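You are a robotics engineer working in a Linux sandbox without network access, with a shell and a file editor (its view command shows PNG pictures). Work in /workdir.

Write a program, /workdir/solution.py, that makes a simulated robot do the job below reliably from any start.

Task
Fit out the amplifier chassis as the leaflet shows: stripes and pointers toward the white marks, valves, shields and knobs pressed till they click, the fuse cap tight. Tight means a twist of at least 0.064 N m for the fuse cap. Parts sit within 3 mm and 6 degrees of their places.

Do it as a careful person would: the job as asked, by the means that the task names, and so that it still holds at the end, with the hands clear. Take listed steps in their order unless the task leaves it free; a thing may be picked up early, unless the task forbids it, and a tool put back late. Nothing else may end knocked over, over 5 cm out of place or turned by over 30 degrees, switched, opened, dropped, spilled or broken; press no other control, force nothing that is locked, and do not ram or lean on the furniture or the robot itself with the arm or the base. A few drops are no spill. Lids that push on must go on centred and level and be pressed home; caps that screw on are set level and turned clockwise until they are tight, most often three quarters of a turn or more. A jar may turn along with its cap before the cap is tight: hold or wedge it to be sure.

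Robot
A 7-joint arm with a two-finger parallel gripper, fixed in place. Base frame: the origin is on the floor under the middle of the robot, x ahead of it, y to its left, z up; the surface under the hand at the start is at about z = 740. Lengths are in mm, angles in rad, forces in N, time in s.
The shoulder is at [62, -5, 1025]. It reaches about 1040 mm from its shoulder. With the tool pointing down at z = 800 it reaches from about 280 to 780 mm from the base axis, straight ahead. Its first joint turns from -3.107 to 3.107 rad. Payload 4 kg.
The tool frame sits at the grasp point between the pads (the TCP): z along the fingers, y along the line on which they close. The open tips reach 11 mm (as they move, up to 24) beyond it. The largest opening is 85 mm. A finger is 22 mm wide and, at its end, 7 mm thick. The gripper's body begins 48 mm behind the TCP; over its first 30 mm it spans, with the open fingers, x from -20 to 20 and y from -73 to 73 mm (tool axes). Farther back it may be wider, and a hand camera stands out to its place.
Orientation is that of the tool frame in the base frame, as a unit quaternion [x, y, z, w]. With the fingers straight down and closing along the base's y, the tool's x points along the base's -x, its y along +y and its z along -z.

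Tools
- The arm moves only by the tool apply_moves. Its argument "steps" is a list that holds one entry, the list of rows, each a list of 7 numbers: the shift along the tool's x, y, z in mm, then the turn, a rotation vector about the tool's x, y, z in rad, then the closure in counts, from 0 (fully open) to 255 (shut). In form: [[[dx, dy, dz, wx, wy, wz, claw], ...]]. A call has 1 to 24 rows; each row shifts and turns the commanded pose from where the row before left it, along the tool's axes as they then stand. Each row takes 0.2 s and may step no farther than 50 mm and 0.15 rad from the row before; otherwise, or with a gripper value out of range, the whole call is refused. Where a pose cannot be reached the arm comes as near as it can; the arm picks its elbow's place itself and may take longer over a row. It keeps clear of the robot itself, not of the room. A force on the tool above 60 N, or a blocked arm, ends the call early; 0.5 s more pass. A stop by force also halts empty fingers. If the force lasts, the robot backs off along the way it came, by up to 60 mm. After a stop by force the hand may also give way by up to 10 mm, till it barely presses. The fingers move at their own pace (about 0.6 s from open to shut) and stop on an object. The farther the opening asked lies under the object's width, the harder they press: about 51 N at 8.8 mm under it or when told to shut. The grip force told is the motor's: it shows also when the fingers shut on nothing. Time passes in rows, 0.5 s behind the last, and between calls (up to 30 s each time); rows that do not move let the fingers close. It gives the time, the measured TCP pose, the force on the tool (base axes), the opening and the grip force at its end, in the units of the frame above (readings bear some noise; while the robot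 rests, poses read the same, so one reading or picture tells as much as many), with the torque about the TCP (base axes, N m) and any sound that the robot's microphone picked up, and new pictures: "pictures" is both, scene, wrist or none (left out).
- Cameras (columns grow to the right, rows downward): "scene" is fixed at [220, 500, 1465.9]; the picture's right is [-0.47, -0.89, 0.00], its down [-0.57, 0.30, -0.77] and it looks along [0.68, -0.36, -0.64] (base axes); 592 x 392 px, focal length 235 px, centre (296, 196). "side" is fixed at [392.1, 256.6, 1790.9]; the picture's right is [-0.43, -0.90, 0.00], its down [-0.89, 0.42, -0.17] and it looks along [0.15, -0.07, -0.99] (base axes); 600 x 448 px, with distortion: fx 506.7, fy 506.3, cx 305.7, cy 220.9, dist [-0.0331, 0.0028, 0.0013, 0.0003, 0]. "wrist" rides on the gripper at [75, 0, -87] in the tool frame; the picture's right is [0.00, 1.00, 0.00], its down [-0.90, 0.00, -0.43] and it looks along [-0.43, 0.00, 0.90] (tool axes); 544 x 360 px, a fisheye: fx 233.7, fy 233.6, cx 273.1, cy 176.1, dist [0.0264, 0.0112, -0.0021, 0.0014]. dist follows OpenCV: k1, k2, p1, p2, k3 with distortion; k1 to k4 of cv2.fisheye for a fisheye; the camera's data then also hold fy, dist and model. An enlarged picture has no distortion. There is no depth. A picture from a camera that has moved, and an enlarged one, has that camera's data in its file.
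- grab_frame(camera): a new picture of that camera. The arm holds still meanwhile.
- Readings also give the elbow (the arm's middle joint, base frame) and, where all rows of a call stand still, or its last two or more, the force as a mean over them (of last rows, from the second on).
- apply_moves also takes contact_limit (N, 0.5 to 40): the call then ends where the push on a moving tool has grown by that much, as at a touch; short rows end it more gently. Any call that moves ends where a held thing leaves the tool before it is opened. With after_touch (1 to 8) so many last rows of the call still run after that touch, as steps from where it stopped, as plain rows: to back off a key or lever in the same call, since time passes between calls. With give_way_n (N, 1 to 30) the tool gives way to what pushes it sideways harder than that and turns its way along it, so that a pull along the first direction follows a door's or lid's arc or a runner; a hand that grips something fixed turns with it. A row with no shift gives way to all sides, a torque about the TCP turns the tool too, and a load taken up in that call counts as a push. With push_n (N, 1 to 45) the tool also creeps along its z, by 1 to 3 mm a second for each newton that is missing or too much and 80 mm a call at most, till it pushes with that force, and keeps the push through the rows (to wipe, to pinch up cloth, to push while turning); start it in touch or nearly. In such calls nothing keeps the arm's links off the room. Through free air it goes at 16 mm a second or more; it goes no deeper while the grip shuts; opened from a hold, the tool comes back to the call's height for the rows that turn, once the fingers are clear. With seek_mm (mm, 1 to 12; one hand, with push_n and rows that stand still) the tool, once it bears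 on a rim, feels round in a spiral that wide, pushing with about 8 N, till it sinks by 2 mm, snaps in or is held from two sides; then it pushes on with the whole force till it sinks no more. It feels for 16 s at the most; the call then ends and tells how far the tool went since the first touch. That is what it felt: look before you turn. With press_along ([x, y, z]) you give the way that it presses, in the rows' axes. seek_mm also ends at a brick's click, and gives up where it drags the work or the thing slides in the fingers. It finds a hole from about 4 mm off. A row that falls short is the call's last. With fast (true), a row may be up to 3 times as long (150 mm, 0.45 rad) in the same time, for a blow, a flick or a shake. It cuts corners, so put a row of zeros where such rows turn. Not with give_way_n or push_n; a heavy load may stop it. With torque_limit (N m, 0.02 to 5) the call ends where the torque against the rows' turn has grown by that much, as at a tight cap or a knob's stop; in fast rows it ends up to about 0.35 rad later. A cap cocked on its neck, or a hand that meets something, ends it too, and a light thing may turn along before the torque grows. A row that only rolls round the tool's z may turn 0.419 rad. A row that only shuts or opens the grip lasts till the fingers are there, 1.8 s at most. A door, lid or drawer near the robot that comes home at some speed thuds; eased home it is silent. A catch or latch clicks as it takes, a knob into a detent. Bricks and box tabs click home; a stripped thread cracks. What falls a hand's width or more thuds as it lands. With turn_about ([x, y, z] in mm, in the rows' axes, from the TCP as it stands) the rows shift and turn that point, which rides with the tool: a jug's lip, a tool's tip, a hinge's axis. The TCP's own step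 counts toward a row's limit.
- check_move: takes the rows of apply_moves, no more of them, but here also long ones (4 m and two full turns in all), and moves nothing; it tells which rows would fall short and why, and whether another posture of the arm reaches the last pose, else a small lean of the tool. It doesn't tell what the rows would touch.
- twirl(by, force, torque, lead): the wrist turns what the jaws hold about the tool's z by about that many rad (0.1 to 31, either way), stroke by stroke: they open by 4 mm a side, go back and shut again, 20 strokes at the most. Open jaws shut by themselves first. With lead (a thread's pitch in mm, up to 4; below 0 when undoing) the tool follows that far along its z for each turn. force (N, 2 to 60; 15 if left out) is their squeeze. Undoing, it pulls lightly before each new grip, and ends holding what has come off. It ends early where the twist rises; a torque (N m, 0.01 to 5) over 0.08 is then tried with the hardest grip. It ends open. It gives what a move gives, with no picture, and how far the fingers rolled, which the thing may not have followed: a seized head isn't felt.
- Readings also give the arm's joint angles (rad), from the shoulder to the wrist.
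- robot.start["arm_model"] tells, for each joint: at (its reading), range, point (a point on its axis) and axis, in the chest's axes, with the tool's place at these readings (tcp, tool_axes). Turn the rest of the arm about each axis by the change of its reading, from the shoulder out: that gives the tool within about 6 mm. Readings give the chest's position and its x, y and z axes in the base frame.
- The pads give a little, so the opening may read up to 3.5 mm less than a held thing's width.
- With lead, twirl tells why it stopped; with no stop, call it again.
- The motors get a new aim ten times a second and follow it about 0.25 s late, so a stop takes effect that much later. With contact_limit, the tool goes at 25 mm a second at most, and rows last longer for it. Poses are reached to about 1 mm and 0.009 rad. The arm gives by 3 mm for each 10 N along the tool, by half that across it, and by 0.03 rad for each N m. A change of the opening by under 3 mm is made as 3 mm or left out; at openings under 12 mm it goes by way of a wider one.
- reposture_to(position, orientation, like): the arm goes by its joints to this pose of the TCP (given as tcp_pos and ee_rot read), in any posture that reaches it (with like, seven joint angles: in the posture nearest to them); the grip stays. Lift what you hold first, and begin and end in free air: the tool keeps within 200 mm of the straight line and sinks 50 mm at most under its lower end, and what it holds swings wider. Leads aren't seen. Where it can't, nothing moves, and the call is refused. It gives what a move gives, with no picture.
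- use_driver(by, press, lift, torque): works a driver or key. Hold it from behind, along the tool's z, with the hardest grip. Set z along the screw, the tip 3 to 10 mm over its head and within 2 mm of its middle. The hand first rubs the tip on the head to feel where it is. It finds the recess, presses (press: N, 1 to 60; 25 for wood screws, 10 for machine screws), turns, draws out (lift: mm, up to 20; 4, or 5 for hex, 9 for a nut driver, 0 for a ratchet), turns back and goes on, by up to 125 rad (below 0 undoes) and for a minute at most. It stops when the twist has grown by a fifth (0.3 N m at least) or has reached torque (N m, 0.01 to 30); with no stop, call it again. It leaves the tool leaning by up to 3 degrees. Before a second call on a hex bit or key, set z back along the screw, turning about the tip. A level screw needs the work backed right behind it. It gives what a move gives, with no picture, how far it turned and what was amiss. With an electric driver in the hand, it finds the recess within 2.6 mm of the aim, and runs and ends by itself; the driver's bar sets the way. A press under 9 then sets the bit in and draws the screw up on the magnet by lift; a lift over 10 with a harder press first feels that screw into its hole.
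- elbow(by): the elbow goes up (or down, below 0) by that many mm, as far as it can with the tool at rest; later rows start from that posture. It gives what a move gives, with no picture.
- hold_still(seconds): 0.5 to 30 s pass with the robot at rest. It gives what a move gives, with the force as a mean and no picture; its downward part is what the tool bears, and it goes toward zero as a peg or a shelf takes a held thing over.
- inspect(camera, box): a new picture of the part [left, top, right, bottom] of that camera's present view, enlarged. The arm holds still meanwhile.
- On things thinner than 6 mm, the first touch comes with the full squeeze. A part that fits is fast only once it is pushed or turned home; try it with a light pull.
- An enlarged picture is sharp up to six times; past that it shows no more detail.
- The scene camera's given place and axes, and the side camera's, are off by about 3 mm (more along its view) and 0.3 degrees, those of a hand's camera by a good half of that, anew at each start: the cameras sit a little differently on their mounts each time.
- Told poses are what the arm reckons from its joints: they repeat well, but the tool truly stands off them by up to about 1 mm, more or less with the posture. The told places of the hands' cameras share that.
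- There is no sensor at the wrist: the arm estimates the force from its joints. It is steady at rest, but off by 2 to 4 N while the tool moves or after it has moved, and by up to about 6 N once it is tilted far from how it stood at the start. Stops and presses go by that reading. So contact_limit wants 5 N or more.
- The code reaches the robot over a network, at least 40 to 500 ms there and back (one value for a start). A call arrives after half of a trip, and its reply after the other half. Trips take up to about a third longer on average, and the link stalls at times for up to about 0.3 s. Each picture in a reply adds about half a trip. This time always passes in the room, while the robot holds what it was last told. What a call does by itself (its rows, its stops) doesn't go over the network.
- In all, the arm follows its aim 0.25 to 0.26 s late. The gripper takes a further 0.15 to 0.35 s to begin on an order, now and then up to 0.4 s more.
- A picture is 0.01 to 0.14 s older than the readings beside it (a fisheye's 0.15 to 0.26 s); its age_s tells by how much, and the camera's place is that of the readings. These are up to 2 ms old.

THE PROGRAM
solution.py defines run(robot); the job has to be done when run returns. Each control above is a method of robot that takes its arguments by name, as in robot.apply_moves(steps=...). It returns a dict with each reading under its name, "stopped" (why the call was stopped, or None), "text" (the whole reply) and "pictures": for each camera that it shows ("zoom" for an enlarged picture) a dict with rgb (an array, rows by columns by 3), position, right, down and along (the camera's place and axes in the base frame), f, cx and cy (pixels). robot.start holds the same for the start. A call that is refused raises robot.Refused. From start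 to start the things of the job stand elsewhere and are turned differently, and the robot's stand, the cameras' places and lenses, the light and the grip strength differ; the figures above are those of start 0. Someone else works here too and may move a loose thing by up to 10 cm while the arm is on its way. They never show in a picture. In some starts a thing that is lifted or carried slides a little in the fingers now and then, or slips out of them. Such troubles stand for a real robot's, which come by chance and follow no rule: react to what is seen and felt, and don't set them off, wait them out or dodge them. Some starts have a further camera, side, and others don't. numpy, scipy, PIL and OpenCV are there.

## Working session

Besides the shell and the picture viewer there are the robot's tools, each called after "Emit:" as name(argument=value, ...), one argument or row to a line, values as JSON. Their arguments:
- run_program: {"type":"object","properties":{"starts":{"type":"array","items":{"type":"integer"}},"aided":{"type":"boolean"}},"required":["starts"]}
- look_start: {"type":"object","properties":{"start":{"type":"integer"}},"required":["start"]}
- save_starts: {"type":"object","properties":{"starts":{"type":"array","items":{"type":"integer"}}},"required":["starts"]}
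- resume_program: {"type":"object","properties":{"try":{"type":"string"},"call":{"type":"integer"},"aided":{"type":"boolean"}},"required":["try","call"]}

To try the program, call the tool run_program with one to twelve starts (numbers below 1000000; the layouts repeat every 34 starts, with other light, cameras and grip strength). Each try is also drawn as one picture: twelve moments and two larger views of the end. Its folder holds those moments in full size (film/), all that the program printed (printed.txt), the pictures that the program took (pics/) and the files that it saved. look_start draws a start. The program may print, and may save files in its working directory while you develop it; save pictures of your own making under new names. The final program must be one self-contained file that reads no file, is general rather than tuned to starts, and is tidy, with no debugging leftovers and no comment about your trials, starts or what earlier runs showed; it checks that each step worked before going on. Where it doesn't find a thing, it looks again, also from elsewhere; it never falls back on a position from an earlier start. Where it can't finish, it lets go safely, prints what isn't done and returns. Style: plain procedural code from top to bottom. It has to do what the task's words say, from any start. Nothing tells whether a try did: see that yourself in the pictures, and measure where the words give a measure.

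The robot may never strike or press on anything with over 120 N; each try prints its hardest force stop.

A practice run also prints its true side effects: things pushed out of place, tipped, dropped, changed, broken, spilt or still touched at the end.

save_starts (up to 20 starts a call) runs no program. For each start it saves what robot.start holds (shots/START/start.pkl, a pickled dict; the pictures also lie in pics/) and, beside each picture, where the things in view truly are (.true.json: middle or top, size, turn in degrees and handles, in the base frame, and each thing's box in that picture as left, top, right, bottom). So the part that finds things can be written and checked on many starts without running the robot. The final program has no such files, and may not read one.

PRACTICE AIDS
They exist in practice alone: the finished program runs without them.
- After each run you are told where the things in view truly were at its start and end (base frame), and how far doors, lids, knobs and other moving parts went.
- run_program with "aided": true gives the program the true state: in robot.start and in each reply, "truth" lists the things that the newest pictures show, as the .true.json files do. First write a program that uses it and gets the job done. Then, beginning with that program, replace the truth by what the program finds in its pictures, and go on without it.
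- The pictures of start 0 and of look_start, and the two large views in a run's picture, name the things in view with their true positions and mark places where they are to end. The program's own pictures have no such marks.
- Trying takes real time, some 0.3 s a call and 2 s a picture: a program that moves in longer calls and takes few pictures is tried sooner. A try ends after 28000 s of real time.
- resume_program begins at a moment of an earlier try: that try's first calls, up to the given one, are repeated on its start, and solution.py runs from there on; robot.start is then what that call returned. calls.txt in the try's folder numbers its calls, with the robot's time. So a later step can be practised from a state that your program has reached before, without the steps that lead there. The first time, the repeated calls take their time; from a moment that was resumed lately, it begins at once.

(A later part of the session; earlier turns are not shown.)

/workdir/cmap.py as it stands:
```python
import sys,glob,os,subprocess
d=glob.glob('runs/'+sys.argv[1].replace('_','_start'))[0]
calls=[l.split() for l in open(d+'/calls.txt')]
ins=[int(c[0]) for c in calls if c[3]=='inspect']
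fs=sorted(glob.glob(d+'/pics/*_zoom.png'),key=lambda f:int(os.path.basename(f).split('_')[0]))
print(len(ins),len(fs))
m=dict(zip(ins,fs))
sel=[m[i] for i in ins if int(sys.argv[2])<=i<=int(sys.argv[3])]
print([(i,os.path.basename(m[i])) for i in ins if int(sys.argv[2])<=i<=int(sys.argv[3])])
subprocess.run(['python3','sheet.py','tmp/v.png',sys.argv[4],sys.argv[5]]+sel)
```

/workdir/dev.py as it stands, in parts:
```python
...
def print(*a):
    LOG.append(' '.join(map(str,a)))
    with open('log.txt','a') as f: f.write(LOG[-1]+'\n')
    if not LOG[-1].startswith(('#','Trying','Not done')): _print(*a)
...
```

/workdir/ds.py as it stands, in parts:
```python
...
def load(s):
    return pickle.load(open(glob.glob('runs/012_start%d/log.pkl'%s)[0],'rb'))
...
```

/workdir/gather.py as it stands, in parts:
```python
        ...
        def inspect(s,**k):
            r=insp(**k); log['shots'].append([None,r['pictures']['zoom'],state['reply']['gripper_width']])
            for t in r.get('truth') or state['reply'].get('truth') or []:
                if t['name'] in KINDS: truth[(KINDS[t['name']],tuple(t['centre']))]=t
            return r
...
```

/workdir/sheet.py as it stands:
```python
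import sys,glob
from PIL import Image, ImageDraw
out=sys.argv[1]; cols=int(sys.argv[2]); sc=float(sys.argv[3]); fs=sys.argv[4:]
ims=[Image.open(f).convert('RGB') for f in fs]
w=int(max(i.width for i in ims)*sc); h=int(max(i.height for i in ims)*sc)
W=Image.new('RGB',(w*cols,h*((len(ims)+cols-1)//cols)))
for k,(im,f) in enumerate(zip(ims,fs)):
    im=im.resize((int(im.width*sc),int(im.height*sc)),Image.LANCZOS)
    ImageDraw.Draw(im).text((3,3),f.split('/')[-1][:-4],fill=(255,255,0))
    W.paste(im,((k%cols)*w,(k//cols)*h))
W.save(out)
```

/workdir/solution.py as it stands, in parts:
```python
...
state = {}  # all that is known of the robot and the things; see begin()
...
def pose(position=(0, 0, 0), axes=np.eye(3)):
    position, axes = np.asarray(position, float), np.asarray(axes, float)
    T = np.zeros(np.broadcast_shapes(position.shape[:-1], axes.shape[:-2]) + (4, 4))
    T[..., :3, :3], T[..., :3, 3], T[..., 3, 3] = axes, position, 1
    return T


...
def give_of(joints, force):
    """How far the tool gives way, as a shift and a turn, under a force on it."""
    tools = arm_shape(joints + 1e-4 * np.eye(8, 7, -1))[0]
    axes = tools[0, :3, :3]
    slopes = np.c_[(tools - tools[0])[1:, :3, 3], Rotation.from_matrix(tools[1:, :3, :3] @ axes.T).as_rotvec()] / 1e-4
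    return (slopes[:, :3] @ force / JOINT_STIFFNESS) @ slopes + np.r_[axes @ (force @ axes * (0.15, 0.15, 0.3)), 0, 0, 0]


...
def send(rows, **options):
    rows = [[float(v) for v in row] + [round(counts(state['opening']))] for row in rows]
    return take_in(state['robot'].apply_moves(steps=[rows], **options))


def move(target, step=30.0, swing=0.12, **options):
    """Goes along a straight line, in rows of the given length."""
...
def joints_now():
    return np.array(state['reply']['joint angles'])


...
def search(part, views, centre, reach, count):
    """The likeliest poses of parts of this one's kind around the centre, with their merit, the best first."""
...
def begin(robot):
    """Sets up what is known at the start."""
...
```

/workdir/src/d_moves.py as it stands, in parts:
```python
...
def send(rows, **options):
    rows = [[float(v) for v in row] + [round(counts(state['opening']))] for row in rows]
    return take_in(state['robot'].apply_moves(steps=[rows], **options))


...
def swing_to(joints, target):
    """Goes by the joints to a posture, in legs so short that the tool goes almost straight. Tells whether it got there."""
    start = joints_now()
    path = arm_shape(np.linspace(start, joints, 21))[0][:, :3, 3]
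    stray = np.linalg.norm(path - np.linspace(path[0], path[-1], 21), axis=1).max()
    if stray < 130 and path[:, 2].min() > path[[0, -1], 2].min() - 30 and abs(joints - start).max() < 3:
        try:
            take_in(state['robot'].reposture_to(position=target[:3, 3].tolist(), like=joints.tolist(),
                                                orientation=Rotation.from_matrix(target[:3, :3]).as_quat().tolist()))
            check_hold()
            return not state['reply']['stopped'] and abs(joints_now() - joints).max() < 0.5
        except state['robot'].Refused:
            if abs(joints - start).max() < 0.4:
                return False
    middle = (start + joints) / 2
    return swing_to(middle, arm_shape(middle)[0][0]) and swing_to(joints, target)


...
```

View /workdir/tmp/w.png

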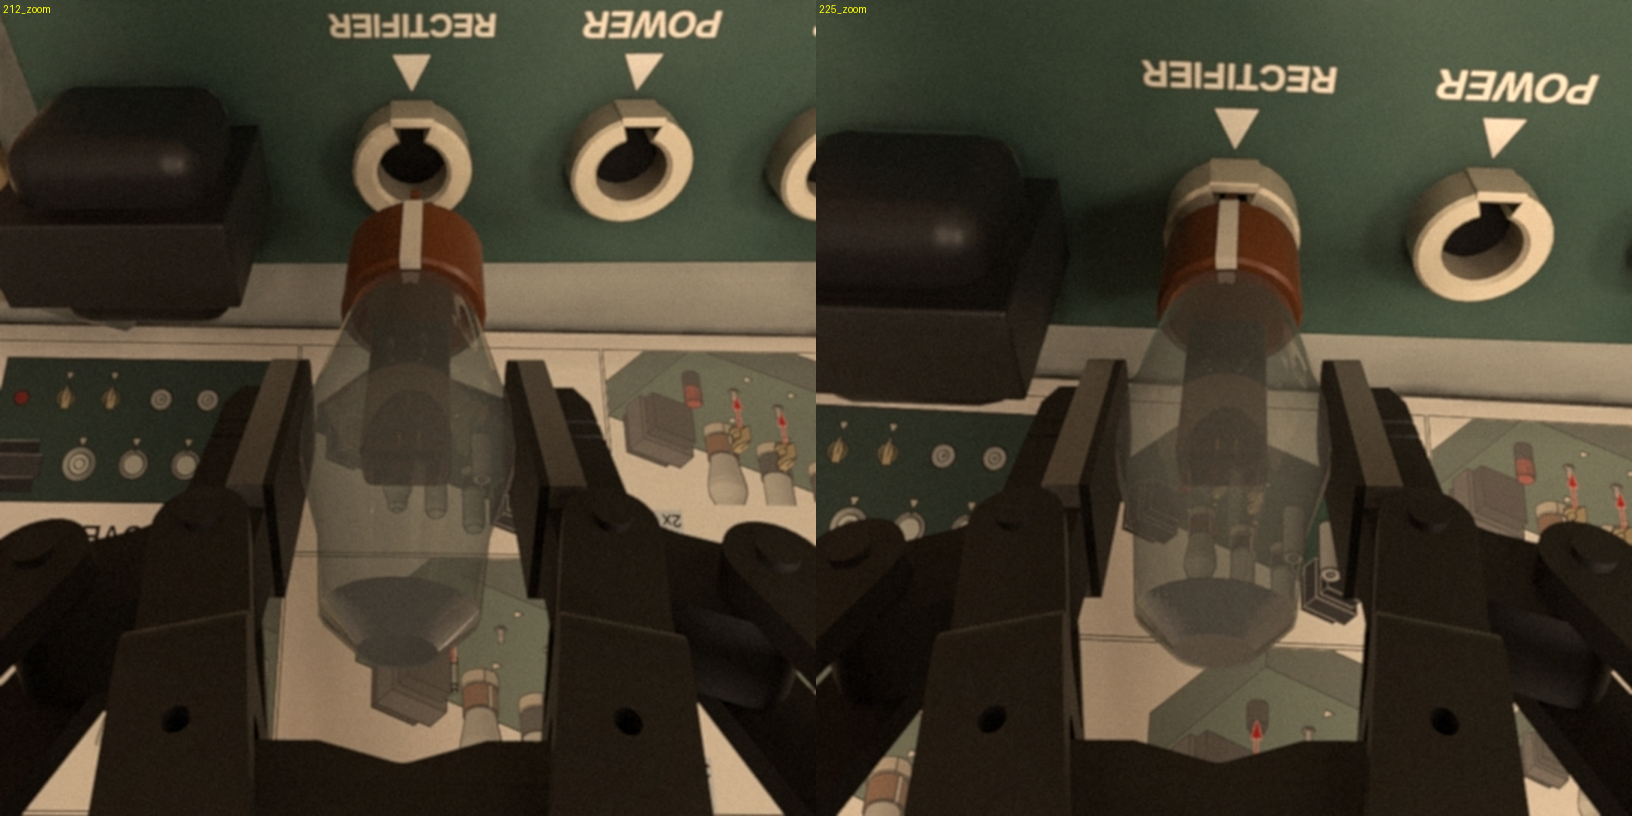

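View /workdir/tmp/v.png

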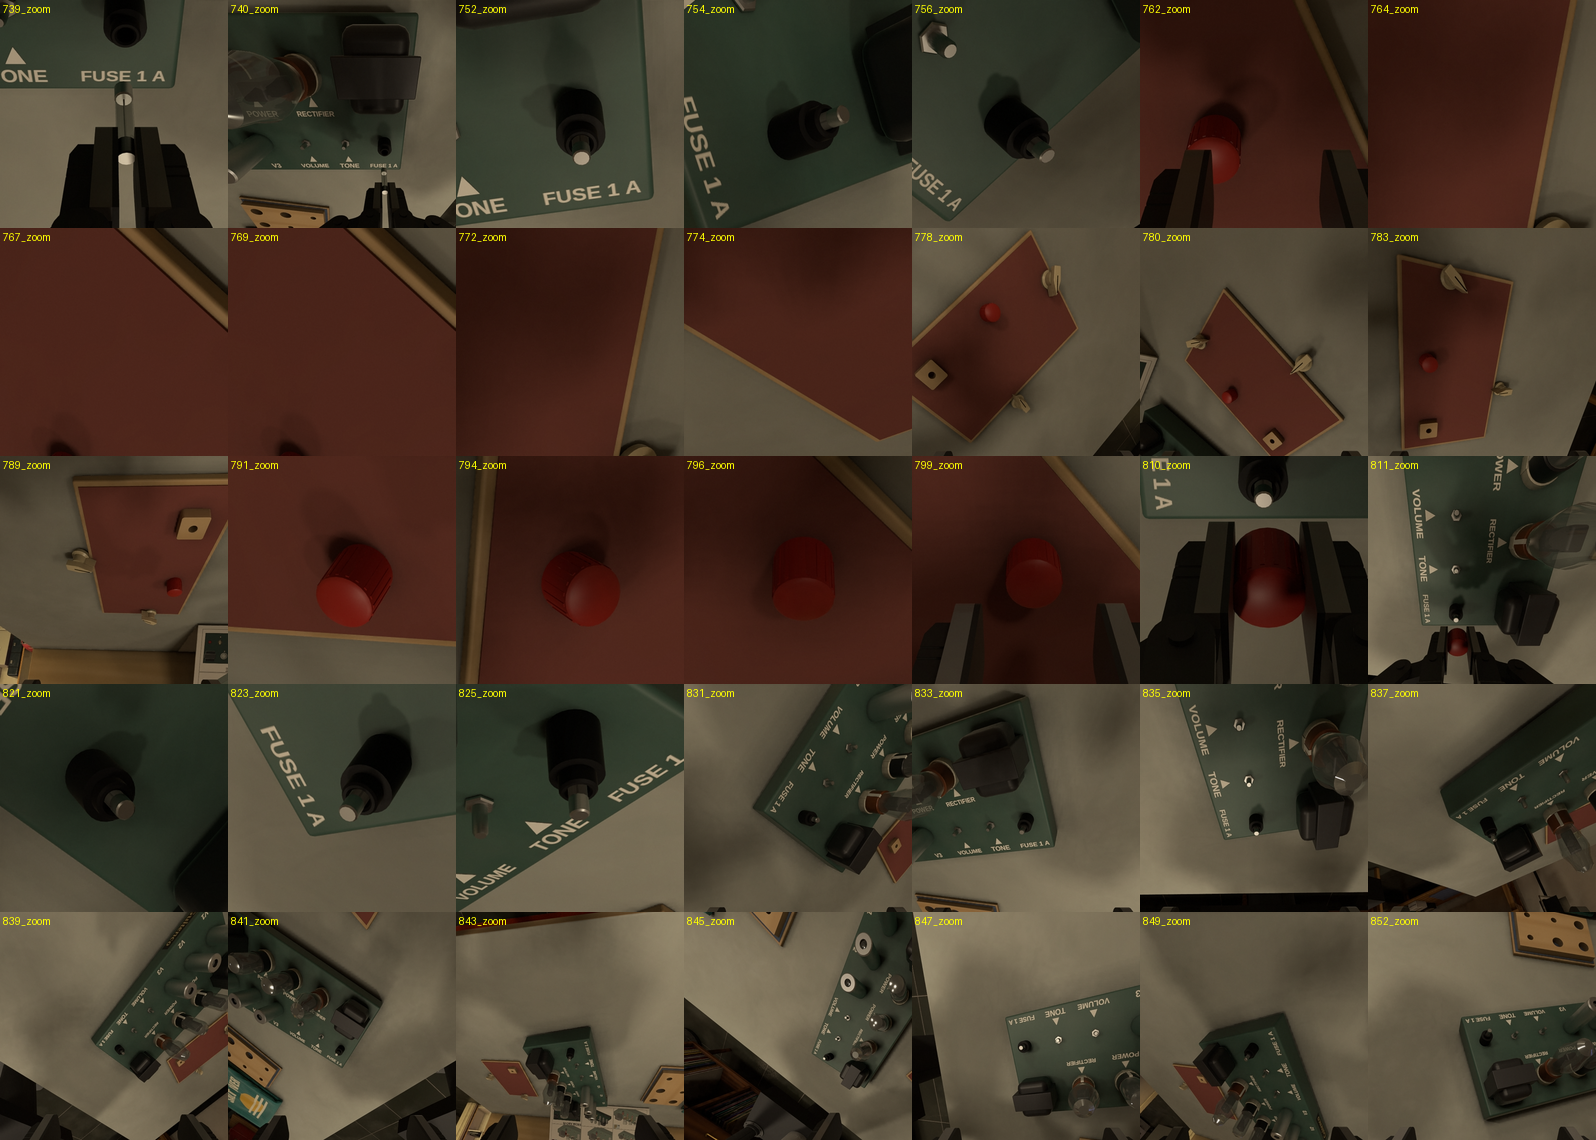

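```bash
cd /workdir && python3 cmap.py 033_292 468 556 6 0.5; sed -n 470,530p runs/033_start292/calls.txt | tr '\n' ';' | sed 's/apply_moves/a/g; s/reposture_to/r/g'
```

```text
388 388
[(472, '526_zoom.png'), (481, '535_zoom.png'), (482, '536_zoom.png'), (493, '548_zoom.png'), (495, '550_zoom.png'), (496, '551_zoom.png'), (507, '562_zoom.png'), (509, '564_zoom.png'), (510, '565_zoom.png'), (520, '576_zoom.png'), (529, '585_zoom.png'), (531, '587_zoom.png'), (535, '591_zoom.png'), (537, '593_zoom.png'), (540, '596_zoom.png'), (542, '598_zoom.png'), (544, '600_zoom.png'), (546, '603_zoom.png'), (551, '608_zoom.png'), (554, '611_zoom.png'), (556, '613_zoom.png')]
470 927.9 s r;471 929.7 s r;472 929.9 s inspect;473 931.1 s a;474 933.1 s a;475 934.2 s a;476 935.1 s a;477 936.0 s a;478 937.4 s a;479 938.7 s a;480 940.8 s r;481 941.0 s inspect;482 941.6 s inspect;483 943.4 s a;484 944.5 s a;485 945.6 s a;486 946.5 s a;487 948.1 s a;488 949.4 s a;489 950.7 s a;490 951.9 s a;491 953.2 s a;492 954.5 s a;493 954.7 s inspect;494 956.5 s a;495 956.7 s inspect;496 957.3 s inspect;497 959.0 s a;498 960.1 s a;499 961.0 s a;500 962.4 s a;501 974.1 s a;502 975.6 s a;503 976.5 s a;504 977.8 s a;505 979.1 s a;506 980.4 s a;507 980.5 s inspect;508 982.3 s a;509 982.5 s inspect;510 983.1 s inspect;511 985.0 s a;512 986.1 s a;513 987.0 s a;514 987.8 s a;515 989.3 s a;516 1006.4 s a;517 1007.9 s a;518 1008.8 s a;519 1010.1 s a;520 1010.3 s inspect;521 1012.2 s a;522 1013.6 s r;523 1015.8 s r;524 1018.3 s a;525 1019.7 s a;526 1021.1 s a;527 1022.1 s a;528 1024.1 s r;529 1024.3 s inspect;530 1028.0 s r;
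```

View /workdir/tmp/v.png

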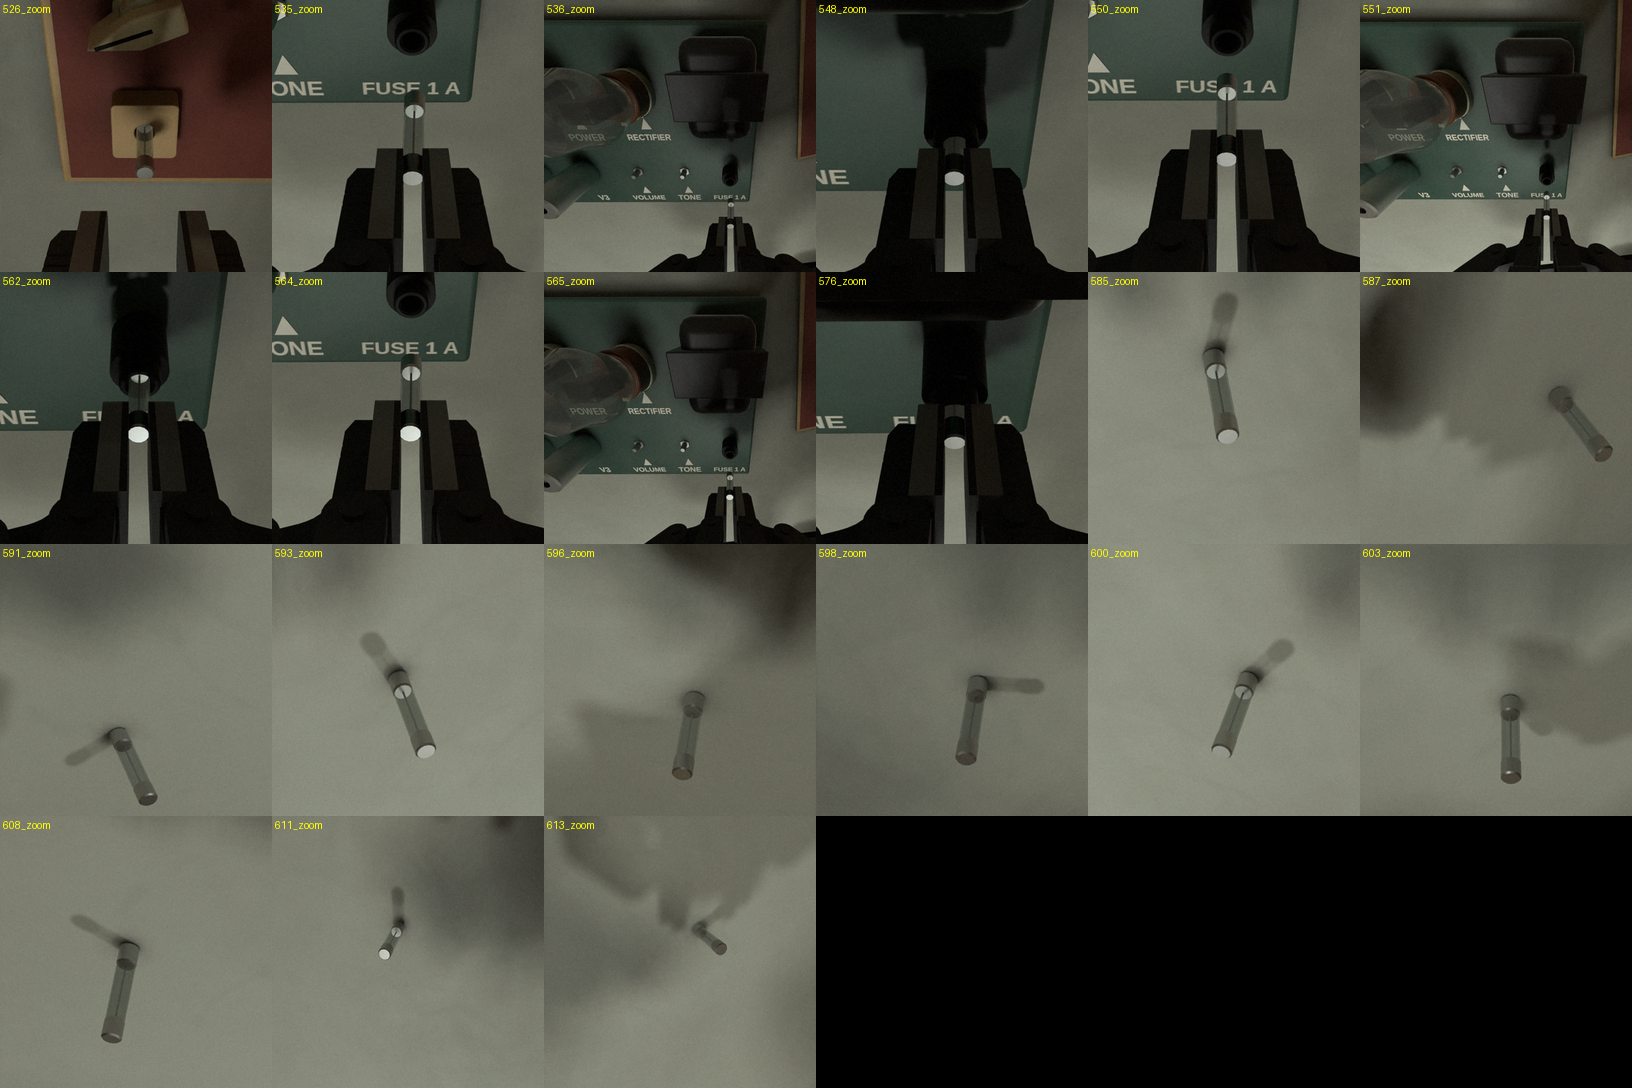

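```bash
cd /workdir && cat > rx.py <<'E'

def truth(r,*names):
    for t in r.get('truth',[]):
        if any(n in str(t.get('name',t)) for n in names): print('TRUTH',t)
def show(tag,r):
    print(tag,r['time_s'],np.array(r['tcp_pos']),np.array(r['ft_force']),np.array(r['ft_torque']),r['gripper_width'],r['grasp_force'],r.get('stopped'),r.get('heard'))
def run(robot):
    S0=pickle.load(open('/workdir/shots/0/start.pkl','rb')); robot.start['pictures']=S0['pictures']
    for k in ('arm_model','chest position'): robot.start.setdefault(k,S0[k])
    begin(robot); state['opening']=0; state['grey']=np.ones(3)
    show('start',robot.start); print(state['tool'],joints_now())
    body(robot)
E
cat > rb290.py <<'E'
def body(robot):
    r=robot.grab_frame(camera='wrist'); truth(r,'rectifier','chassis')
    z=state['tool'][2,3]
    start, aim = state['tool'], np.zeros(6)
    for force in (12,12,20,20,28,28,36,36,44):
        before=state['tool'][2,3]
        step = np.r_[0, 0, before - start[2, 3], 0, 0, 0] - give_of(joints_now(), force * Z) - aim
        aim += step
        r=send([(step.reshape(2, 3) @ start[:3, :3]).ravel() / 3] * 3,pictures='wrist')
        show('F%d'%force,r); truth(r,'rectifier')
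        if r.get('heard'): break
E
cat src/*.py dev.py rx.py rb290.py > solution.py; python3 -m py_compile solution.py; cat src/e_camera.py src/b_shapes.py | sed -n 1,200p
```

```text
# ---------------------------------------------------------------- taking pictures

# the ways from which the hand's camera may look at a thing
WAYS = np.array([Z] + [np.sin(polar) * heading(bearing + 3 * polar) + np.cos(polar) * Z
                       for polar, bearing in grid(np.array([16, 31, 45, 58]) * DEG, np.arange(12) * 30 * DEG)])


def camera_pose(picture):
    u, _, v = np.linalg.svd(np.stack([picture['right'], picture['down'], picture['along']], 1))
    return pose(picture['position'], u @ v)


def snap(point, size):
    """An enlarged picture from the hand's camera, about size mm across at the point."""
    lens = state['lens']
    local = carry(inverse(state['tool'] @ state['eye']), point)
    off = angle_between(local, Z)
    off *= 1 + sum(k * off ** (2 * i + 2) for i, k in enumerate(lens['dist']))
    middle = lens['f'] * off * unit(local[:2]) + (lens['cx'], lens['cy'])
    half = max(lens['f'] * np.arctan(size / 2 / np.linalg.norm(local)), 25)
    limit = np.array(lens['rgb'].shape[1::-1])
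    middle = np.clip(middle, 10, limit - 10)
    box = np.r_[np.maximum(middle - half, 0), np.minimum(middle + half, limit)]
    reply = state['robot'].inspect(camera='wrist', box=[int(v) for v in box])
    state['heard'] += str(reply.get('heard', ''))
    return make_view(reply['pictures']['zoom'], state['reply']['gripper_width'])


def make_view(picture, width):
    told = camera_pose(picture)
    return dict(told=told, tool=told @ inverse(state['eye']), camera=told @ state['eye_fix'], width=width,
                f=picture['f'], centre=np.array([picture['cx'], picture['cy']]), rgb=picture['rgb'].astype(np.float32))


def outlooks(spots, solids, earlier, polar):
    """How good each way of looking at these spots is: unhindered, about polar off the vertical, unlike the earlier views."""
    rays = np.broadcast_to(WAYS[:, None], (len(WAYS), len(spots), 3))
    merit = -6 * np.isfinite(first_hit(spots, rays, solids)).mean(1) - 2 * abs(angle_between(WAYS, Z) - polar)
    for view in earlier:
        merit -= 3.5 * np.maximum(1 - angle_between(WAYS, view['camera'][:3, 3] - spots.mean(0)) / (1.7 * polar + 0.1), 0)
    return merit


def look(point, far, size, wish, rolled=None):
    """Takes a picture of the point from about that far away, along the best of the ways that the arm can take; or None."""
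    way, scale, roll, pitch, skew = grid(np.argsort(-wish)[:32], (1, 1.25, 1.6), np.arange(8) * 45 * DEG,
                                         (-3 * DEG, 11 * DEG), (-0.35, 0, 0.35)).T
    rays = WAYS[way.astype(int)]
    axes = axes_from(heading(roll), -rays) @ spin(skew, X) @ spin(pitch, Y)
    tools = pose(point + (far * scale)[:, None] * rays - axes @ state['eye'][:3, 3], axes)
    merit = wish[way.astype(int)] - 3.5 * (scale - 1) - abs(skew) - (0.4 + 6 * max(size / far - 0.6, 0)) * (pitch < 0)
    if rolled is not None:
        merit += 2 * np.cos(roll - rolled)
    if size > 200 and state['held'] is None and state['opening'] < 85:
        set_fingers(85)
    return snap(point, size) if travel_to_any(tools, merit) else None


def look_round(spots, far, size, count, polar, solids, extra=0.0):
    """Pictures of the spots from several sides."""
    views = []
    for _ in range(count):
        view = look(spots.mean(0), far, size, outlooks(spots, solids, views, polar) + extra)
        if view is None:
            break
        views.append(view)
    return views


# ---------------------------------------------------------------- what the things look like

def block(x0, x1, y0, y1, z0, z1):
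    low, high = np.array([x0, y0, z0], float), np.array([x1, y1, z1], float)
    return pose((low + high) / 2), (high - low) / 2, False


def drum(radius, z0, z1, x=0, y=0):
    return pose([x, y, (z0 + z1) / 2]), np.array([radius, radius, (z1 - z0) / 2]), True


FIXTURES = ('chassis', 'leaflet', 'rack', 'board')
VALVES = ('rectifier', 'power', 'preamp')
STRIPED = ('rectifier', 'power')
KEYED = STRIPED + ('knob',)
ROUND = VALVES + ('shield', 'fuse', 'cap')
LENGTH = dict(rectifier=103, power=88, preamp=61, shield=65, fuse=32, cap=18, knob=20)

# the table's rough height, and the height of the chassis's deck above it
TABLE, DECK = 740.0, 47.0
# places on the chassis, the rack and the board, each in its own frame
BIG_SOCKETS = [(-63, 42), (-2, 42), (61, 42)]
SMALL_SOCKETS = [(-136, -35), (-80, -35), (-24, -35)]
SHAFTS = [(36, -35), (90, -35)]
HOLDER = (143, -35)
BIG_HOLES = [(33, 68), (33, 0), (-33, 68)]
SMALL_HOLES = [(-33, 0), (33, -68), (-33, -68)]
FUSE_BLOCK = (-33, -80)
# the leaflet's page, as it leans
SHEET = pose(axes=spin(60.5 * DEG, X))

SOLIDS = {
    'rectifier': [drum(10.5, 0, 10), drum(16, 10, 33), drum(17, 33, 50), drum(19.5, 50, 80), drum(14, 80, 103)],
    'power': [drum(10.5, 0, 10), drum(16, 10, 32), drum(14.5, 32, 88)],
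    'preamp': [drum(6.5, 0, 7), drum(10.5, 7, 53), drum(6, 53, 61)],
    'shield': [drum(13.5, 0, 65)],
    'fuse': [drum(3.15, 0, 32)],
    'cap': [drum(9.5, 0, 18)],
    'knob': [drum(10.5, 0, 3.1), drum(7.8, 3, 12.5), block(-4.7, 4.7, -3.8, 11.9, 12.5, 20), block(-2.2, 2.2, -11, -3, 3, 20)]
            + [(pose([1.8 * side, -10.6, 11.5], spin(-17.5 * side * DEG)), np.array([0.7, 7, 8.4]), False) for side in (1, -1)],
    'chassis': [block(-170, 170, -85, 85, -DECK, 0), block(-167, -107, 10, 74, 0, 52), block(107, 167, 10, 74, 0, 52)]
               + [drum(17, 0, 12, *at) for at in BIG_SOCKETS] + [drum(11.8, 0, 8, *at) for at in SMALL_SOCKETS]
               + [drum(3, 0, 14, *at) for at in SHAFTS] + [drum(9, 0, 14, *HOLDER), drum(6, 14, 20, *HOLDER)],
    'rack': [block(-67.5, 67.5, -105, 105, 0, 8), block(-60, 60, -95, 95, 0, 20)],
    'board': [block(-67.5, 67.5, -115, 115, 0, 8), block(-45.5, -20.5, -92.5, -67.5, 8, 18)],
    'leaflet': [(SHEET @ pose([0, 156, -6]), np.array([214, 158, 10]), False), block(-214, 214, 75, 200, 0, 130),
                block(-214, 214, 140, 200, 0, 250), block(-800, 800, 185, 290, 0, 230)],
}


def solids_of(thing):
    shapes = thing.get('solids') or SOLIDS[thing['kind']]
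    return [(thing['pose'] @ T, half, is_round) for T, half, is_round in shapes]


def scene_solids(*left_out):
    """The table and everything known to be on it."""
    solids = [block(-2000, 2000, -2000, 2000, 0, state['table'])]
    for thing in state['things']:
        if thing['pose'] is not None and not any(thing is other for other in left_out + (state['held'],)):
            solids += solids_of(thing)
    return solids


def distance(points, solid):
    """Signed distance of points from a box or a cylinder."""
    T, half, is_round = solid
    x, y, z = np.moveaxis(abs((points - T[:3, 3]) @ T[:3, :3]), -1, 0)
    if is_round:
        x, z = np.hypot(x, y) - half[0], z - half[2]
        return np.hypot(np.maximum(x, 0), np.maximum(z, 0)) + np.minimum(np.maximum(x, z), 0)
    x, y, z = x - half[0], y - half[1], z - half[2]
    outside = np.sqrt(np.maximum(x, 0) ** 2 + np.maximum(y, 0) ** 2 + np.maximum(z, 0) ** 2)
    return outside + np.minimum(np.maximum(np.maximum(x, y), z), 0)


def first_hit(origins, rays, solids, shrink=0.0):
    """How far the rays go till they enter a solid."""
    nearest = np.full(rays.shape[:-1], np.inf)
    for T, half, is_round in solids:
        o, d, half = (origins - T[:3, 3]) @ T[:3, :3], rays @ T[:3, :3] + 1e-9, half - shrink
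        enter, leave = (-np.sign(d) * half - o) / d, (np.sign(d) * half - o) / d
        if is_round:
            a, b = d[..., 0] ** 2 + d[..., 1] ** 2, o[..., 0] * d[..., 0] + o[..., 1] * d[..., 1]
            root = np.sqrt(np.maximum(b * b - a * (o[..., 0] ** 2 + o[..., 1] ** 2 - half[0] ** 2), 0))
            enter[..., 0] = enter[..., 1] = (-b - root) / a
            leave[..., 0] = leave[..., 1] = (-b + root) / a
        enter, leave = np.maximum(enter.max(-1), 0), leave.min(-1)
        nearest = np.where(leave > enter, np.minimum(nearest, enter), nearest)
    return nearest


def clearance(frames, centres, radii, solids, enough=30.0, worst=-3.0):
    """For each frame, the least gap between spheres that ride on it and the solids."""
    gaps = np.full(len(frames), enough)
    if not len(frames):
        return gaps
    cells = np.unique(np.round(centres / 45), axis=0, return_inverse=True)[1].ravel()
    for cell in range(cells.max() + 1):
        own, size = centres[cells == cell], radii[cells == cell]
        middle = own.mean(0)
        extent = (np.linalg.norm(own - middle, axis=1) + size).max()
        middles = carry(frames, middle)
        for solid in solids:
            near = np.flatnonzero((distance(middles, solid) - extent < gaps) & (gaps > worst))
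            if len(near):
                gaps[near] = np.minimum(gaps[near], (distance(carry(frames[near], own), solid) - size).min(1))
    return gaps


def skin(kind):
    """Points on the surface of a part."""
    points = []
    for T, half, is_round in SOLIDS[kind]:
        levels = np.linspace(-1, 1, int(half[2] / 4) + 2)
        if is_round:
            ring = grid(np.arange(16) * np.pi / 8, levels)
            points.append(carry(T, (heading(ring[:, 0]) + ring[:, 1:] * Z) * half))
        else:
            points.append(carry(T, grid((-1, 1), (-1, 1), levels) * half))
    return np.vstack(points)
```

Emit:
resume_program(
  try="033_start290",
  call=183,
  aided=true,
)

```text
start 290: the program ran to its end; ended at 396 s after 10 calls; force stops 0; side effects: wj rectifier is still touched; picture: runs/034_start290/film.png
truly, at the start (base frame, mm): amplifier chassis middle [640.0, 55.0, 789.0], turned 90.0 degrees; cartridge fuse middle [720.0, 302.0, 764.0], turned 90.0 degrees; power valve middle [698.0, -139.0, 755.0], turned 79.0 degrees; power valve middle [572.0, -258.0, 793.0], turned 90.0 degrees; rectifier valve middle [572.0, -192.0, 800.0], turned 90.0 degrees; preamp valve middle [640.0, -258.0, 783.0], turned 90.0 degrees; valve shield middle [529.0, 258.0, 759.0], turned -90.0 degrees; preamp valve middle [646.0, -151.0, 759.0], turned -29.0 degrees; valve shield middle [767.0, 300.0, 758.0], turned 0.0 degrees; preamp valve middle [708.0, -192.0, 783.0], turned 90.0 degrees; valve shield middle [608.0, 277.0, 761.0], turned -80.0 degrees; pointer knob middle [655.0, 305.0, 758.0], turned -149.0 degrees; pointer knob middle [608.0, 359.0, 758.0], turned -172.0 degrees; fuse cap middle [728.0, 412.0, 749.0], turned 39.0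 degrees; amplifier leaflet middle [390.0, 101.0, 873.0], turned 89.0 degrees; shield board middle [640.0, 335.0, 749.0], turned 90.0 degrees
truly, at the end (base frame, mm): amplifier chassis middle [640.0, 55.0, 789.0], turned 90.0 degrees; cartridge fuse middle [720.0, 302.0, 764.0], turned 90.0 degrees; power valve middle [698.0, -139.0, 755.0], turned 79.0 degrees; power valve middle [572.0, -258.0, 793.0], turned 90.0 degrees; rectifier valve middle [598.0, 117.0, 839.0], turned 94.0 degrees; preamp valve middle [640.0, -258.0, 783.0], turned 90.0 degrees; valve shield middle [529.0, 258.0, 759.0], turned -90.0 degrees; preamp valve middle [646.0, -151.0, 759.0], turned -29.0 degrees; valve shield middle [767.0, 300.0, 758.0], turned 0.0 degrees; preamp valve middle [708.0, -192.0, 783.0], turned 90.0 degrees; valve shield middle [608.0, 277.0, 761.0], turned -80.0 degrees; pointer knob middle [655.0, 305.0, 758.0], turned -149.0 degrees; pointer knob middle [608.0, 359.0, 758.0], turned -172.0 degrees; fuse cap middle [728.0, 412.0, 749.0], turned 39.0 degrees; amplifier leaflet middle [390.0, 101.0, 873.0], turned 89.0 degrees; shield board middle [640.0, 335.0, 749.0], turned 90.0 degrees
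0.     0.     1.  ]] [ 0.18  0.93 -0.02  0.98 -0.04  1.49 -0.14]
TRUTH {'name': 'amplifier chassis', 'centre': [640.0, 55.0, 789.0], 'size': [340.0, 170.0, 98.0], 'yaw': 90.0, 'tilt': 0, 'foot_top_z': [740.0, 838.0]}
TRUTH {'name': 'rectifier valve', 'centre': [598.0, 117.0, 848.0], 'size': [39.0, 37.0, 103.0], 'yaw': 95.0, 'tilt': 2, 'foot_top_z': [796.0, 900.0]}
F12 385.7 [602.8 119.  873.7] [-0.4  1.6  8. ] [ 0.08 -0.01 -0.06] 38.0 37.0 None None
TRUTH {'name': 'rectifier valve', 'centre': [598.0, 117.0, 848.0], 'size': [39.0, 37.0, 103.0], 'yaw': 94.0, 'tilt': 2, 'foot_top_z': [795.0, 900.0]}
F12 387.0 [602.8 119.  873.6] [-0.7  1.7  9.6] [ 0.07  0.01 -0.06] 38.0 37.4 None None
TRUTH {'name': 'rectifier valve', 'centre': [598.0, 117.0, 848.0], 'size': [39.0, 37.0, 103.0], 'yaw': 94.0, 'tilt': 2, 'foot_top_z': [795.0, 900.0]}
F20 388.2 [603.  118.9 872.8] [-0.1  2.  13.5] [ 0.05  0.1  -0.05] 38.0 36.9 None None
TRUTH {'name': 'rectifier valve', 'centre': [598.0, 117.0, 847.0], 'size': [39.0, 37.0, 103.0], 'yaw': 94.0, 'tilt': 2, 'foot_top_z': [794.0, 899.0]}
F20 389.4 [603.  118.9 872.8] [-0.1  2.  13.7] [ 0.06  0.1  -0.04] 38.0 36.8 None None
TRUTH {'name': 'rectifier valve', 'centre': [598.0, 117.0, 847.0], 'size': [39.0, 37.0, 103.0], 'yaw': 94.0, 'tilt': 2, 'foot_top_z': [794.0, 899.0]}
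F28 390.6 [602.3 118.8 870.8] [-0.1  2.6 17.2] [ 0.02  0.16 -0.11] 38.0 37.8 None None
TRUTH {'name': 'rectifier valve', 'centre': [597.0, 117.0, 845.0], 'size': [39.0, 37.0, 103.0], 'yaw': 94.0, 'tilt': 2, 'foot_top_z': [792.0, 897.0]}
F28 391.9 [602.5 118.9 870.8] [-1.4  2.2 20. ] [-0.03  0.27 -0.12] 38.0 36.7 None None
TRUTH {'name': 'rectifier valve', 'centre': [598.0, 117.0, 845.0], 'size': [39.0, 37.0, 103.0], 'yaw': 94.0, 'tilt': 2, 'foot_top_z': [792.0, 897.0]}
F36 393.1 [602.2 118.8 869.5] [-1.5  2.3 23.8] [-0.03  0.22 -0.14] 38.0 37.1 None None
TRUTH {'name': 'rectifier valve', 'centre': [597.0, 117.0, 843.0], 'size': [39.0, 37.0, 103.0], 'yaw': 94.0, 'tilt': 2, 'foot_top_z': [791.0, 896.0]}
F36 394.3 [602.2 118.8 869. ] [-1.8  2.3 26.3] [-0.06  0.24 -0.13] 38.0 37.5 None None
TRUTH {'name': 'rectifier valve', 'centre': [597.0, 117.0, 843.0], 'size': [39.0, 37.0, 103.0], 'yaw': 94.0, 'tilt': 2, 'foot_top_z': [791.0, 895.0]}
F44 395.6 [602.5 118.  864.1] [-0.9  1.1 25.6] [ 0.22  0.06 -0.18] 38.0 36.6 None snap
TRUTH {'name': 'rectifier valve', 'centre': [598.0, 117.0, 839.0], 'size': [39.0, 37.0, 103.0], 'yaw': 94.0, 'tilt': 1, 'foot_top_z': [787.0, 891.0]}
```

```bash
cd /workdir && cp final_030.py solution.py
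cat > ins.py <<'E'
import glob,re,sys,collections
import numpy as np
rows=collections.defaultdict(list)
for f in sorted(glob.glob('runs/02[2-9]_start*/log.txt')+glob.glob('runs/03*_start*/log.txt')):
    kind=None; cur=None
    for l in open(f):
        m=re.search(r' plan (\w+)',l)
        if m: kind=m.group(1)
        m=re.search(r' touched (\S+) \[\s*(\S+)\s+(\S+?)\s*\]',l)
        if m:
            cur=dict(run=f.split('/')[1],n=l.split()[0],touch=float(m.group(1)),side=np.hypot(float(m.group(2)),float(m.group(3))),F=[],dz=[],snap=False,end=None); rows[kind].append(cur)
        m=re.search(r' lean (\S+) \[(.*?)\] \[(.*?)\] ?(\w*)',l)
        if m and cur and cur['end'] is None:
            cur['F'].append(float(m.group(3).split()[2])); cur['dz'].append(float(m.group(2).split()[2])); cur['snap']|='snap' in m.group(4)
        m=re.search(r' height (\w+) (\w*) ?<(\S+) (\S+) (\S+)',l)
        if m and cur and cur['end'] is None: cur['end']=(m.group(1),m.group(2),float(m.group(3)),float(m.group(4)),float(m.group(5)))
for kind in sys.argv[1:]:
    R=rows[kind]; ok=[r for r in R if r['snap']]
    print('==',kind,len(R),'snap',len(ok))
    if ok: print(' touch',np.percentile([r['touch'] for r in ok],[0,10,50,90,100]).round(1),'maxF',np.percentile([max(r['F']) for r in ok],[0,10,50,75,90,100]).round(1))
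    else: print(' touch',np.percentile([r['touch'] for r in R],[0,10,50,75,90,100]).round(1))
    for r in R:
        if not r['snap'] and (kind not in('cap','fuse') or r['F'] or not r['end'] or r['end'][0]!='True'): print('  ',r['run'],r['n'],r['touch'],round(r['side'],1),'F',r['F'][-4:],'dz',r['dz'][-1:],r['end'])
E
python3 ins.py rectifier power preamp fuse cap
```

```text
== rectifier 45 snap 31
 touch [ 6.2  6.9  9.4 11.  11.8] maxF [13.5 15.2 18.1 20.8 23.5 27.2]
   022_start175 #51 10.09 1.0 F [9.0, 13.3] dz [-1.4] None
   022_start175 #55 9.18 2.2 F [9.5, 15.6] dz [-0.4] None
   022_start175 #59 10.07 1.5 F [10.0, 15.4] dz [-0.0] None
   022_start175 #63 8.19 1.6 F [8.6, 13.7] dz [0.2] None
   022_start175 #67 8.19 1.4 F [16.0, 20.0, 27.2, 27.0] dz [-8.6] ('False', '', 0.7, 6.0, 0.4)
   022_start175 #81 4.36 0.6 F [15.3, 21.2, 26.9, 31.1] dz [-0.1] ('False', '', 0.5, 0.1, 4.6)
   022_start176 #165 11.59 1.1 F [10.2, 12.0, 15.7] dz [-2.99] None
   023_start207 #53 10.51 1.1 F [8.1, 12.6] dz [-1.2] None
   023_start207 #57 10.61 2.2 F [7.5, 13.3] dz [-0.9] None
   023_start207 #61 10.5 1.7 F [9.2, 12.4] dz [-1.8] None
   023_start207 #65 10.26 2.2 F [8.4, 16.5] dz [-0.6] None
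   028_start245 #51 9.37 0.4 F [5.3, 12.7] dz [-0.9] None
   028_start245 #55 11.28 1.8 F [8.4, 11.1, 14.4] dz [-3.0] None
   029_start262 #76 11.49 0.9 F [7.4, 12.7] dz [-3.2] None
== power 74 snap 64
 touch [ 5.7  6.5  8.7 10.1 12.6] maxF [13.  15.6 19.2 20.5 21.9 32.6]
   022_start176 #56 14.0 1.0 F [7.8, 15.2] dz [-0.3] None
   022_start176 #60 14.1 1.1 F [6.6, 13.6] dz [-0.3] None
   022_start176 #64 13.68 0.7 F [7.3, 16.1] dz [-0.28] None
   022_start176 #68 13.48 1.1 F [10.4, 16.1] dz [-0.29] None
   022_start176 #72 13.99 1.7 F [9.2, 15.2] dz [-0.38] None
   022_start176 #76 13.19 1.6 F [8.1, 14.7] dz [-0.1] None
   022_start176 #80 13.88 0.8 F [7.8, 12.7] dz [-0.29] ('False', '', -4.9, -6.6, 13.2)
   023_start204 #120 9.29 0.9 F [7.8, 12.3] dz [-0.6] None
   028_start254 #69 9.54 0.5 F [13.7, 20.1, 26.1, 30.8] dz [-3.1] ('True', '', 0.3, 0.5, 7.0)
   028_start258 #190 11.05 0.9 F [9.0, 10.2, 13.7] dz [-2.9] None
== preamp 102 snap 96
 touch [ 4.4  5.3  6.3  7.3 10.9] maxF [10.1 11.4 13.7 15.  16.1 18.4]
   022_start175 #199 5.98 0.6 F [11.4, 15.7, 20.1] dz [-0.3] ('False', '', -3.9, 3.5, 6.7)
   022_start183 #126 -1.55 0.3 F [16.0, 21.9, 27.6, 32.9] dz [-2.7] ('False', '', -0.3, -0.4, -3.4)
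   023_start204 #142 5.63 0.9 F [9.6, 13.2, 19.5] dz [-0.8] ('False', '', 1.3, 7.0, 6.3)
   028_start259 #133 6.77 0.1 F [13.8, 19.6] dz [-0.2] ('False', '', 0.1, 0.5, 6.8)
   028_start259 #141 9.42 0.6 F [15.0, 22.0, 26.3, 32.4] dz [-0.8] ('True', '', 7.9, -1.2, 3.5)
   029_start268 #135 5.02 0.5 F [12.0, 18.5, 24.2] dz [-0.1] ('False', '', -0.2, -0.0, 5.0)
== fuse 41 snap 0
 touch [-0.6 -0.4  0.9 17.7 21.2 24.5]
   022_start171 #224 21.6 0.2 F [2.8, 2.0, 2.7, 3.2] dz [-21.6] ('False', '', 0.1, 1.2, -0.1)
   022_start172 #239 0.18 0.2 F [] dz [] ('False', '', 0.1, 0.4, 0.5)
   022_start175 #302 -0.48 0.3 F [] dz [] ('False', '', 0.0, -0.1, -0.3)
   022_start176 #296 0.86 0.8 F [] dz [] ('False', '', -0.7, -0.4, 0.9)
   022_start179 #231 0.81 0.1 F [] dz [] ('False', '', 0.1, 0.1, 0.8)
   022_start181 #199 1.06 0.6 F [] dz [] ('False', '', -0.4, 0.8, 1.4)
   022_start183 #219 0.14 0.4 F [] dz [] ('False', '', 0.3, -0.3, 0.1)
   022_start184 #223 0.97 1.6 F [] dz [] ('False', '', 1.6, -0.4, 1.0)
   023_start204 #274 0.56 0.4 F [] dz [] ('False', '', 0.4, -0.1, 0.8)
   023_start207 #240 0.73 0.2 F [] dz [] ('False', '', -0.3, -0.2, 0.7)
   023_start208 #200 2.23 1.0 F [] dz [] ('False', '', 0.6, -0.9, 2.2)
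   023_start208 #214 18.66 0.4 F [9.1, 13.5] dz [-0.1] ('False', '', -1.2, -0.1, 18.8)
   023_start208 #222 18.53 1.5 F [10.8, 15.3] dz [-0.5] ('False', '', -3.2, 3.7, 9.5)
   023_start208 #231 17.71 0.2 F [] dz [] ('False', '', 16.3, -14.9, -3.5)
   023_start214 #203 -0.11 0.2 F [] dz [] ('False', '', -0.1, -0.1, -0.0)
   023_start216 #206 0.56 0.6 F [] dz [] ('False', '', 0.7, 0.1, 0.4)
   023_start222 #253 1.3 0.9 F [] dz [] ('False', '', -0.0, -0.9, 1.2)
   023_start227 #203 1.06 0.6 F [] dz [] ('False', '', 6.2, -6.3, 7.5)
   023_start227 #209 24.46 6.4 F [] dz [] ('False', '', -9.0, 10.2, -7.5)
   023_start227 #216 3.98 1.3 F [7.3] dz [-6.8] ('False', '', -0.1, 0.6, -2.9)
   023_start231 #200 -0.19 0.2 F [] dz [] ('False', '', 0.1, 0.3, 0.3)
   028_start245 #244 21.97 0.5 F [8.4, 15.7] dz [-0.0] ('False', '', 0.0, 0.1, 22.0)
   028_start257 #198 19.89 0.3 F [11.0, 17.0] dz [0.0] ('False', '', -0.1, 0.1, 19.8)
   029_start263 #197 21.22 0.7 F [7.5, 12.9, 19.6] dz [-0.1] ('False', '', 0.8, -1.1, 21.3)
== cap 35 snap 0
 touch [-0.9 -0.1  0.6  1.3  3.4  4.3]
   022_start171 #250 3.62 0.3 F [10.9, 17.3] dz [-0.29] ('False', '', -0.2, -0.5, 3.6)
   022_start171 #258 3.48 0.1 F [9.3, 16.2] dz [-0.19] ('False', '', 0.2, 0.6, 3.5)
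   022_start171 #266 3.56 0.6 F [] dz [] ('False', '', -2.3, 1.4, 0.6)
   022_start172 #264 0.55 0.5 F [] dz [] ('False', '', -0.1, 0.3, 0.4)
   022_start175 #349 0.42 0.6 F [] dz [] ('False', '', -0.0, -0.7, 0.3)
   022_start176 #310 4.27 1.1 F [8.2, 14.1] dz [-0.01] ('False', '', -0.2, -0.5, 3.9)
   022_start176 #318 1.41 1.5 F [] dz [] ('False', '', 1.8, -0.2, 1.1)
   022_start179 #253 0.59 0.7 F [] dz [] ('False', '', -0.4, 0.3, 0.6)
   022_start181 #213 0.22 0.8 F [] dz [] ('False', '', -0.1, 1.3, 0.5)
   022_start183 #233 0.24 0.6 F [] dz [] ('False', '', -0.2, 0.2, 2.9)
   022_start184 #245 0.49 0.4 F [] dz [] ('False', '', 0.4, -0.9, 0.8)
   023_start204 #288 -0.32 0.5 F [] dz [] ('False', '', 0.6, 0.6, 0.2)
   023_start207 #262 -0.01 0.5 F [] dz [] ('False', '', -0.5, 0.3, -0.3)
   023_start214 #227 0.79 0.5 F [] dz [] ('False', '', -0.2, -0.6, 0.7)
   023_start216 #228 1.07 0.4 F [] dz [] ('False', '', 0.1, -0.1, 1.1)
   023_start222 #267 0.99 0.5 F [] dz [] ('False', '', 0.4, -0.1, 1.3)
   023_start231 #234 1.22 0.4 F [] dz [] ('False', '', 0.6, -0.2, 2.4)
```

```bash
cd /workdir && cat > rb287.py <<'E'
def body(robot):
    r=robot.inspect(camera='wrist',box=[213,130,333,250]); truth(r,'fuse')
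    r=robot.grab_frame(camera='wrist'); truth(r,'fuse','chassis')
    state['opening']=30.3
    r=send([[0]*6],pictures='wrist'); show('open',r); truth(r,'fuse')
    r=robot.inspect(camera='wrist',box=[213,130,333,250])
    r=move(state['tool'] @ pose(-40 * Z), step=12,pictures='both'); show('back',r); truth(r,'fuse')
    r=robot.inspect(camera='wrist',box=[213,110,333,230])
E
cat src/*.py dev.py rx.py rb287.py > solution.py; python3 -m py_compile solution.py
```

```text
(no output)
```

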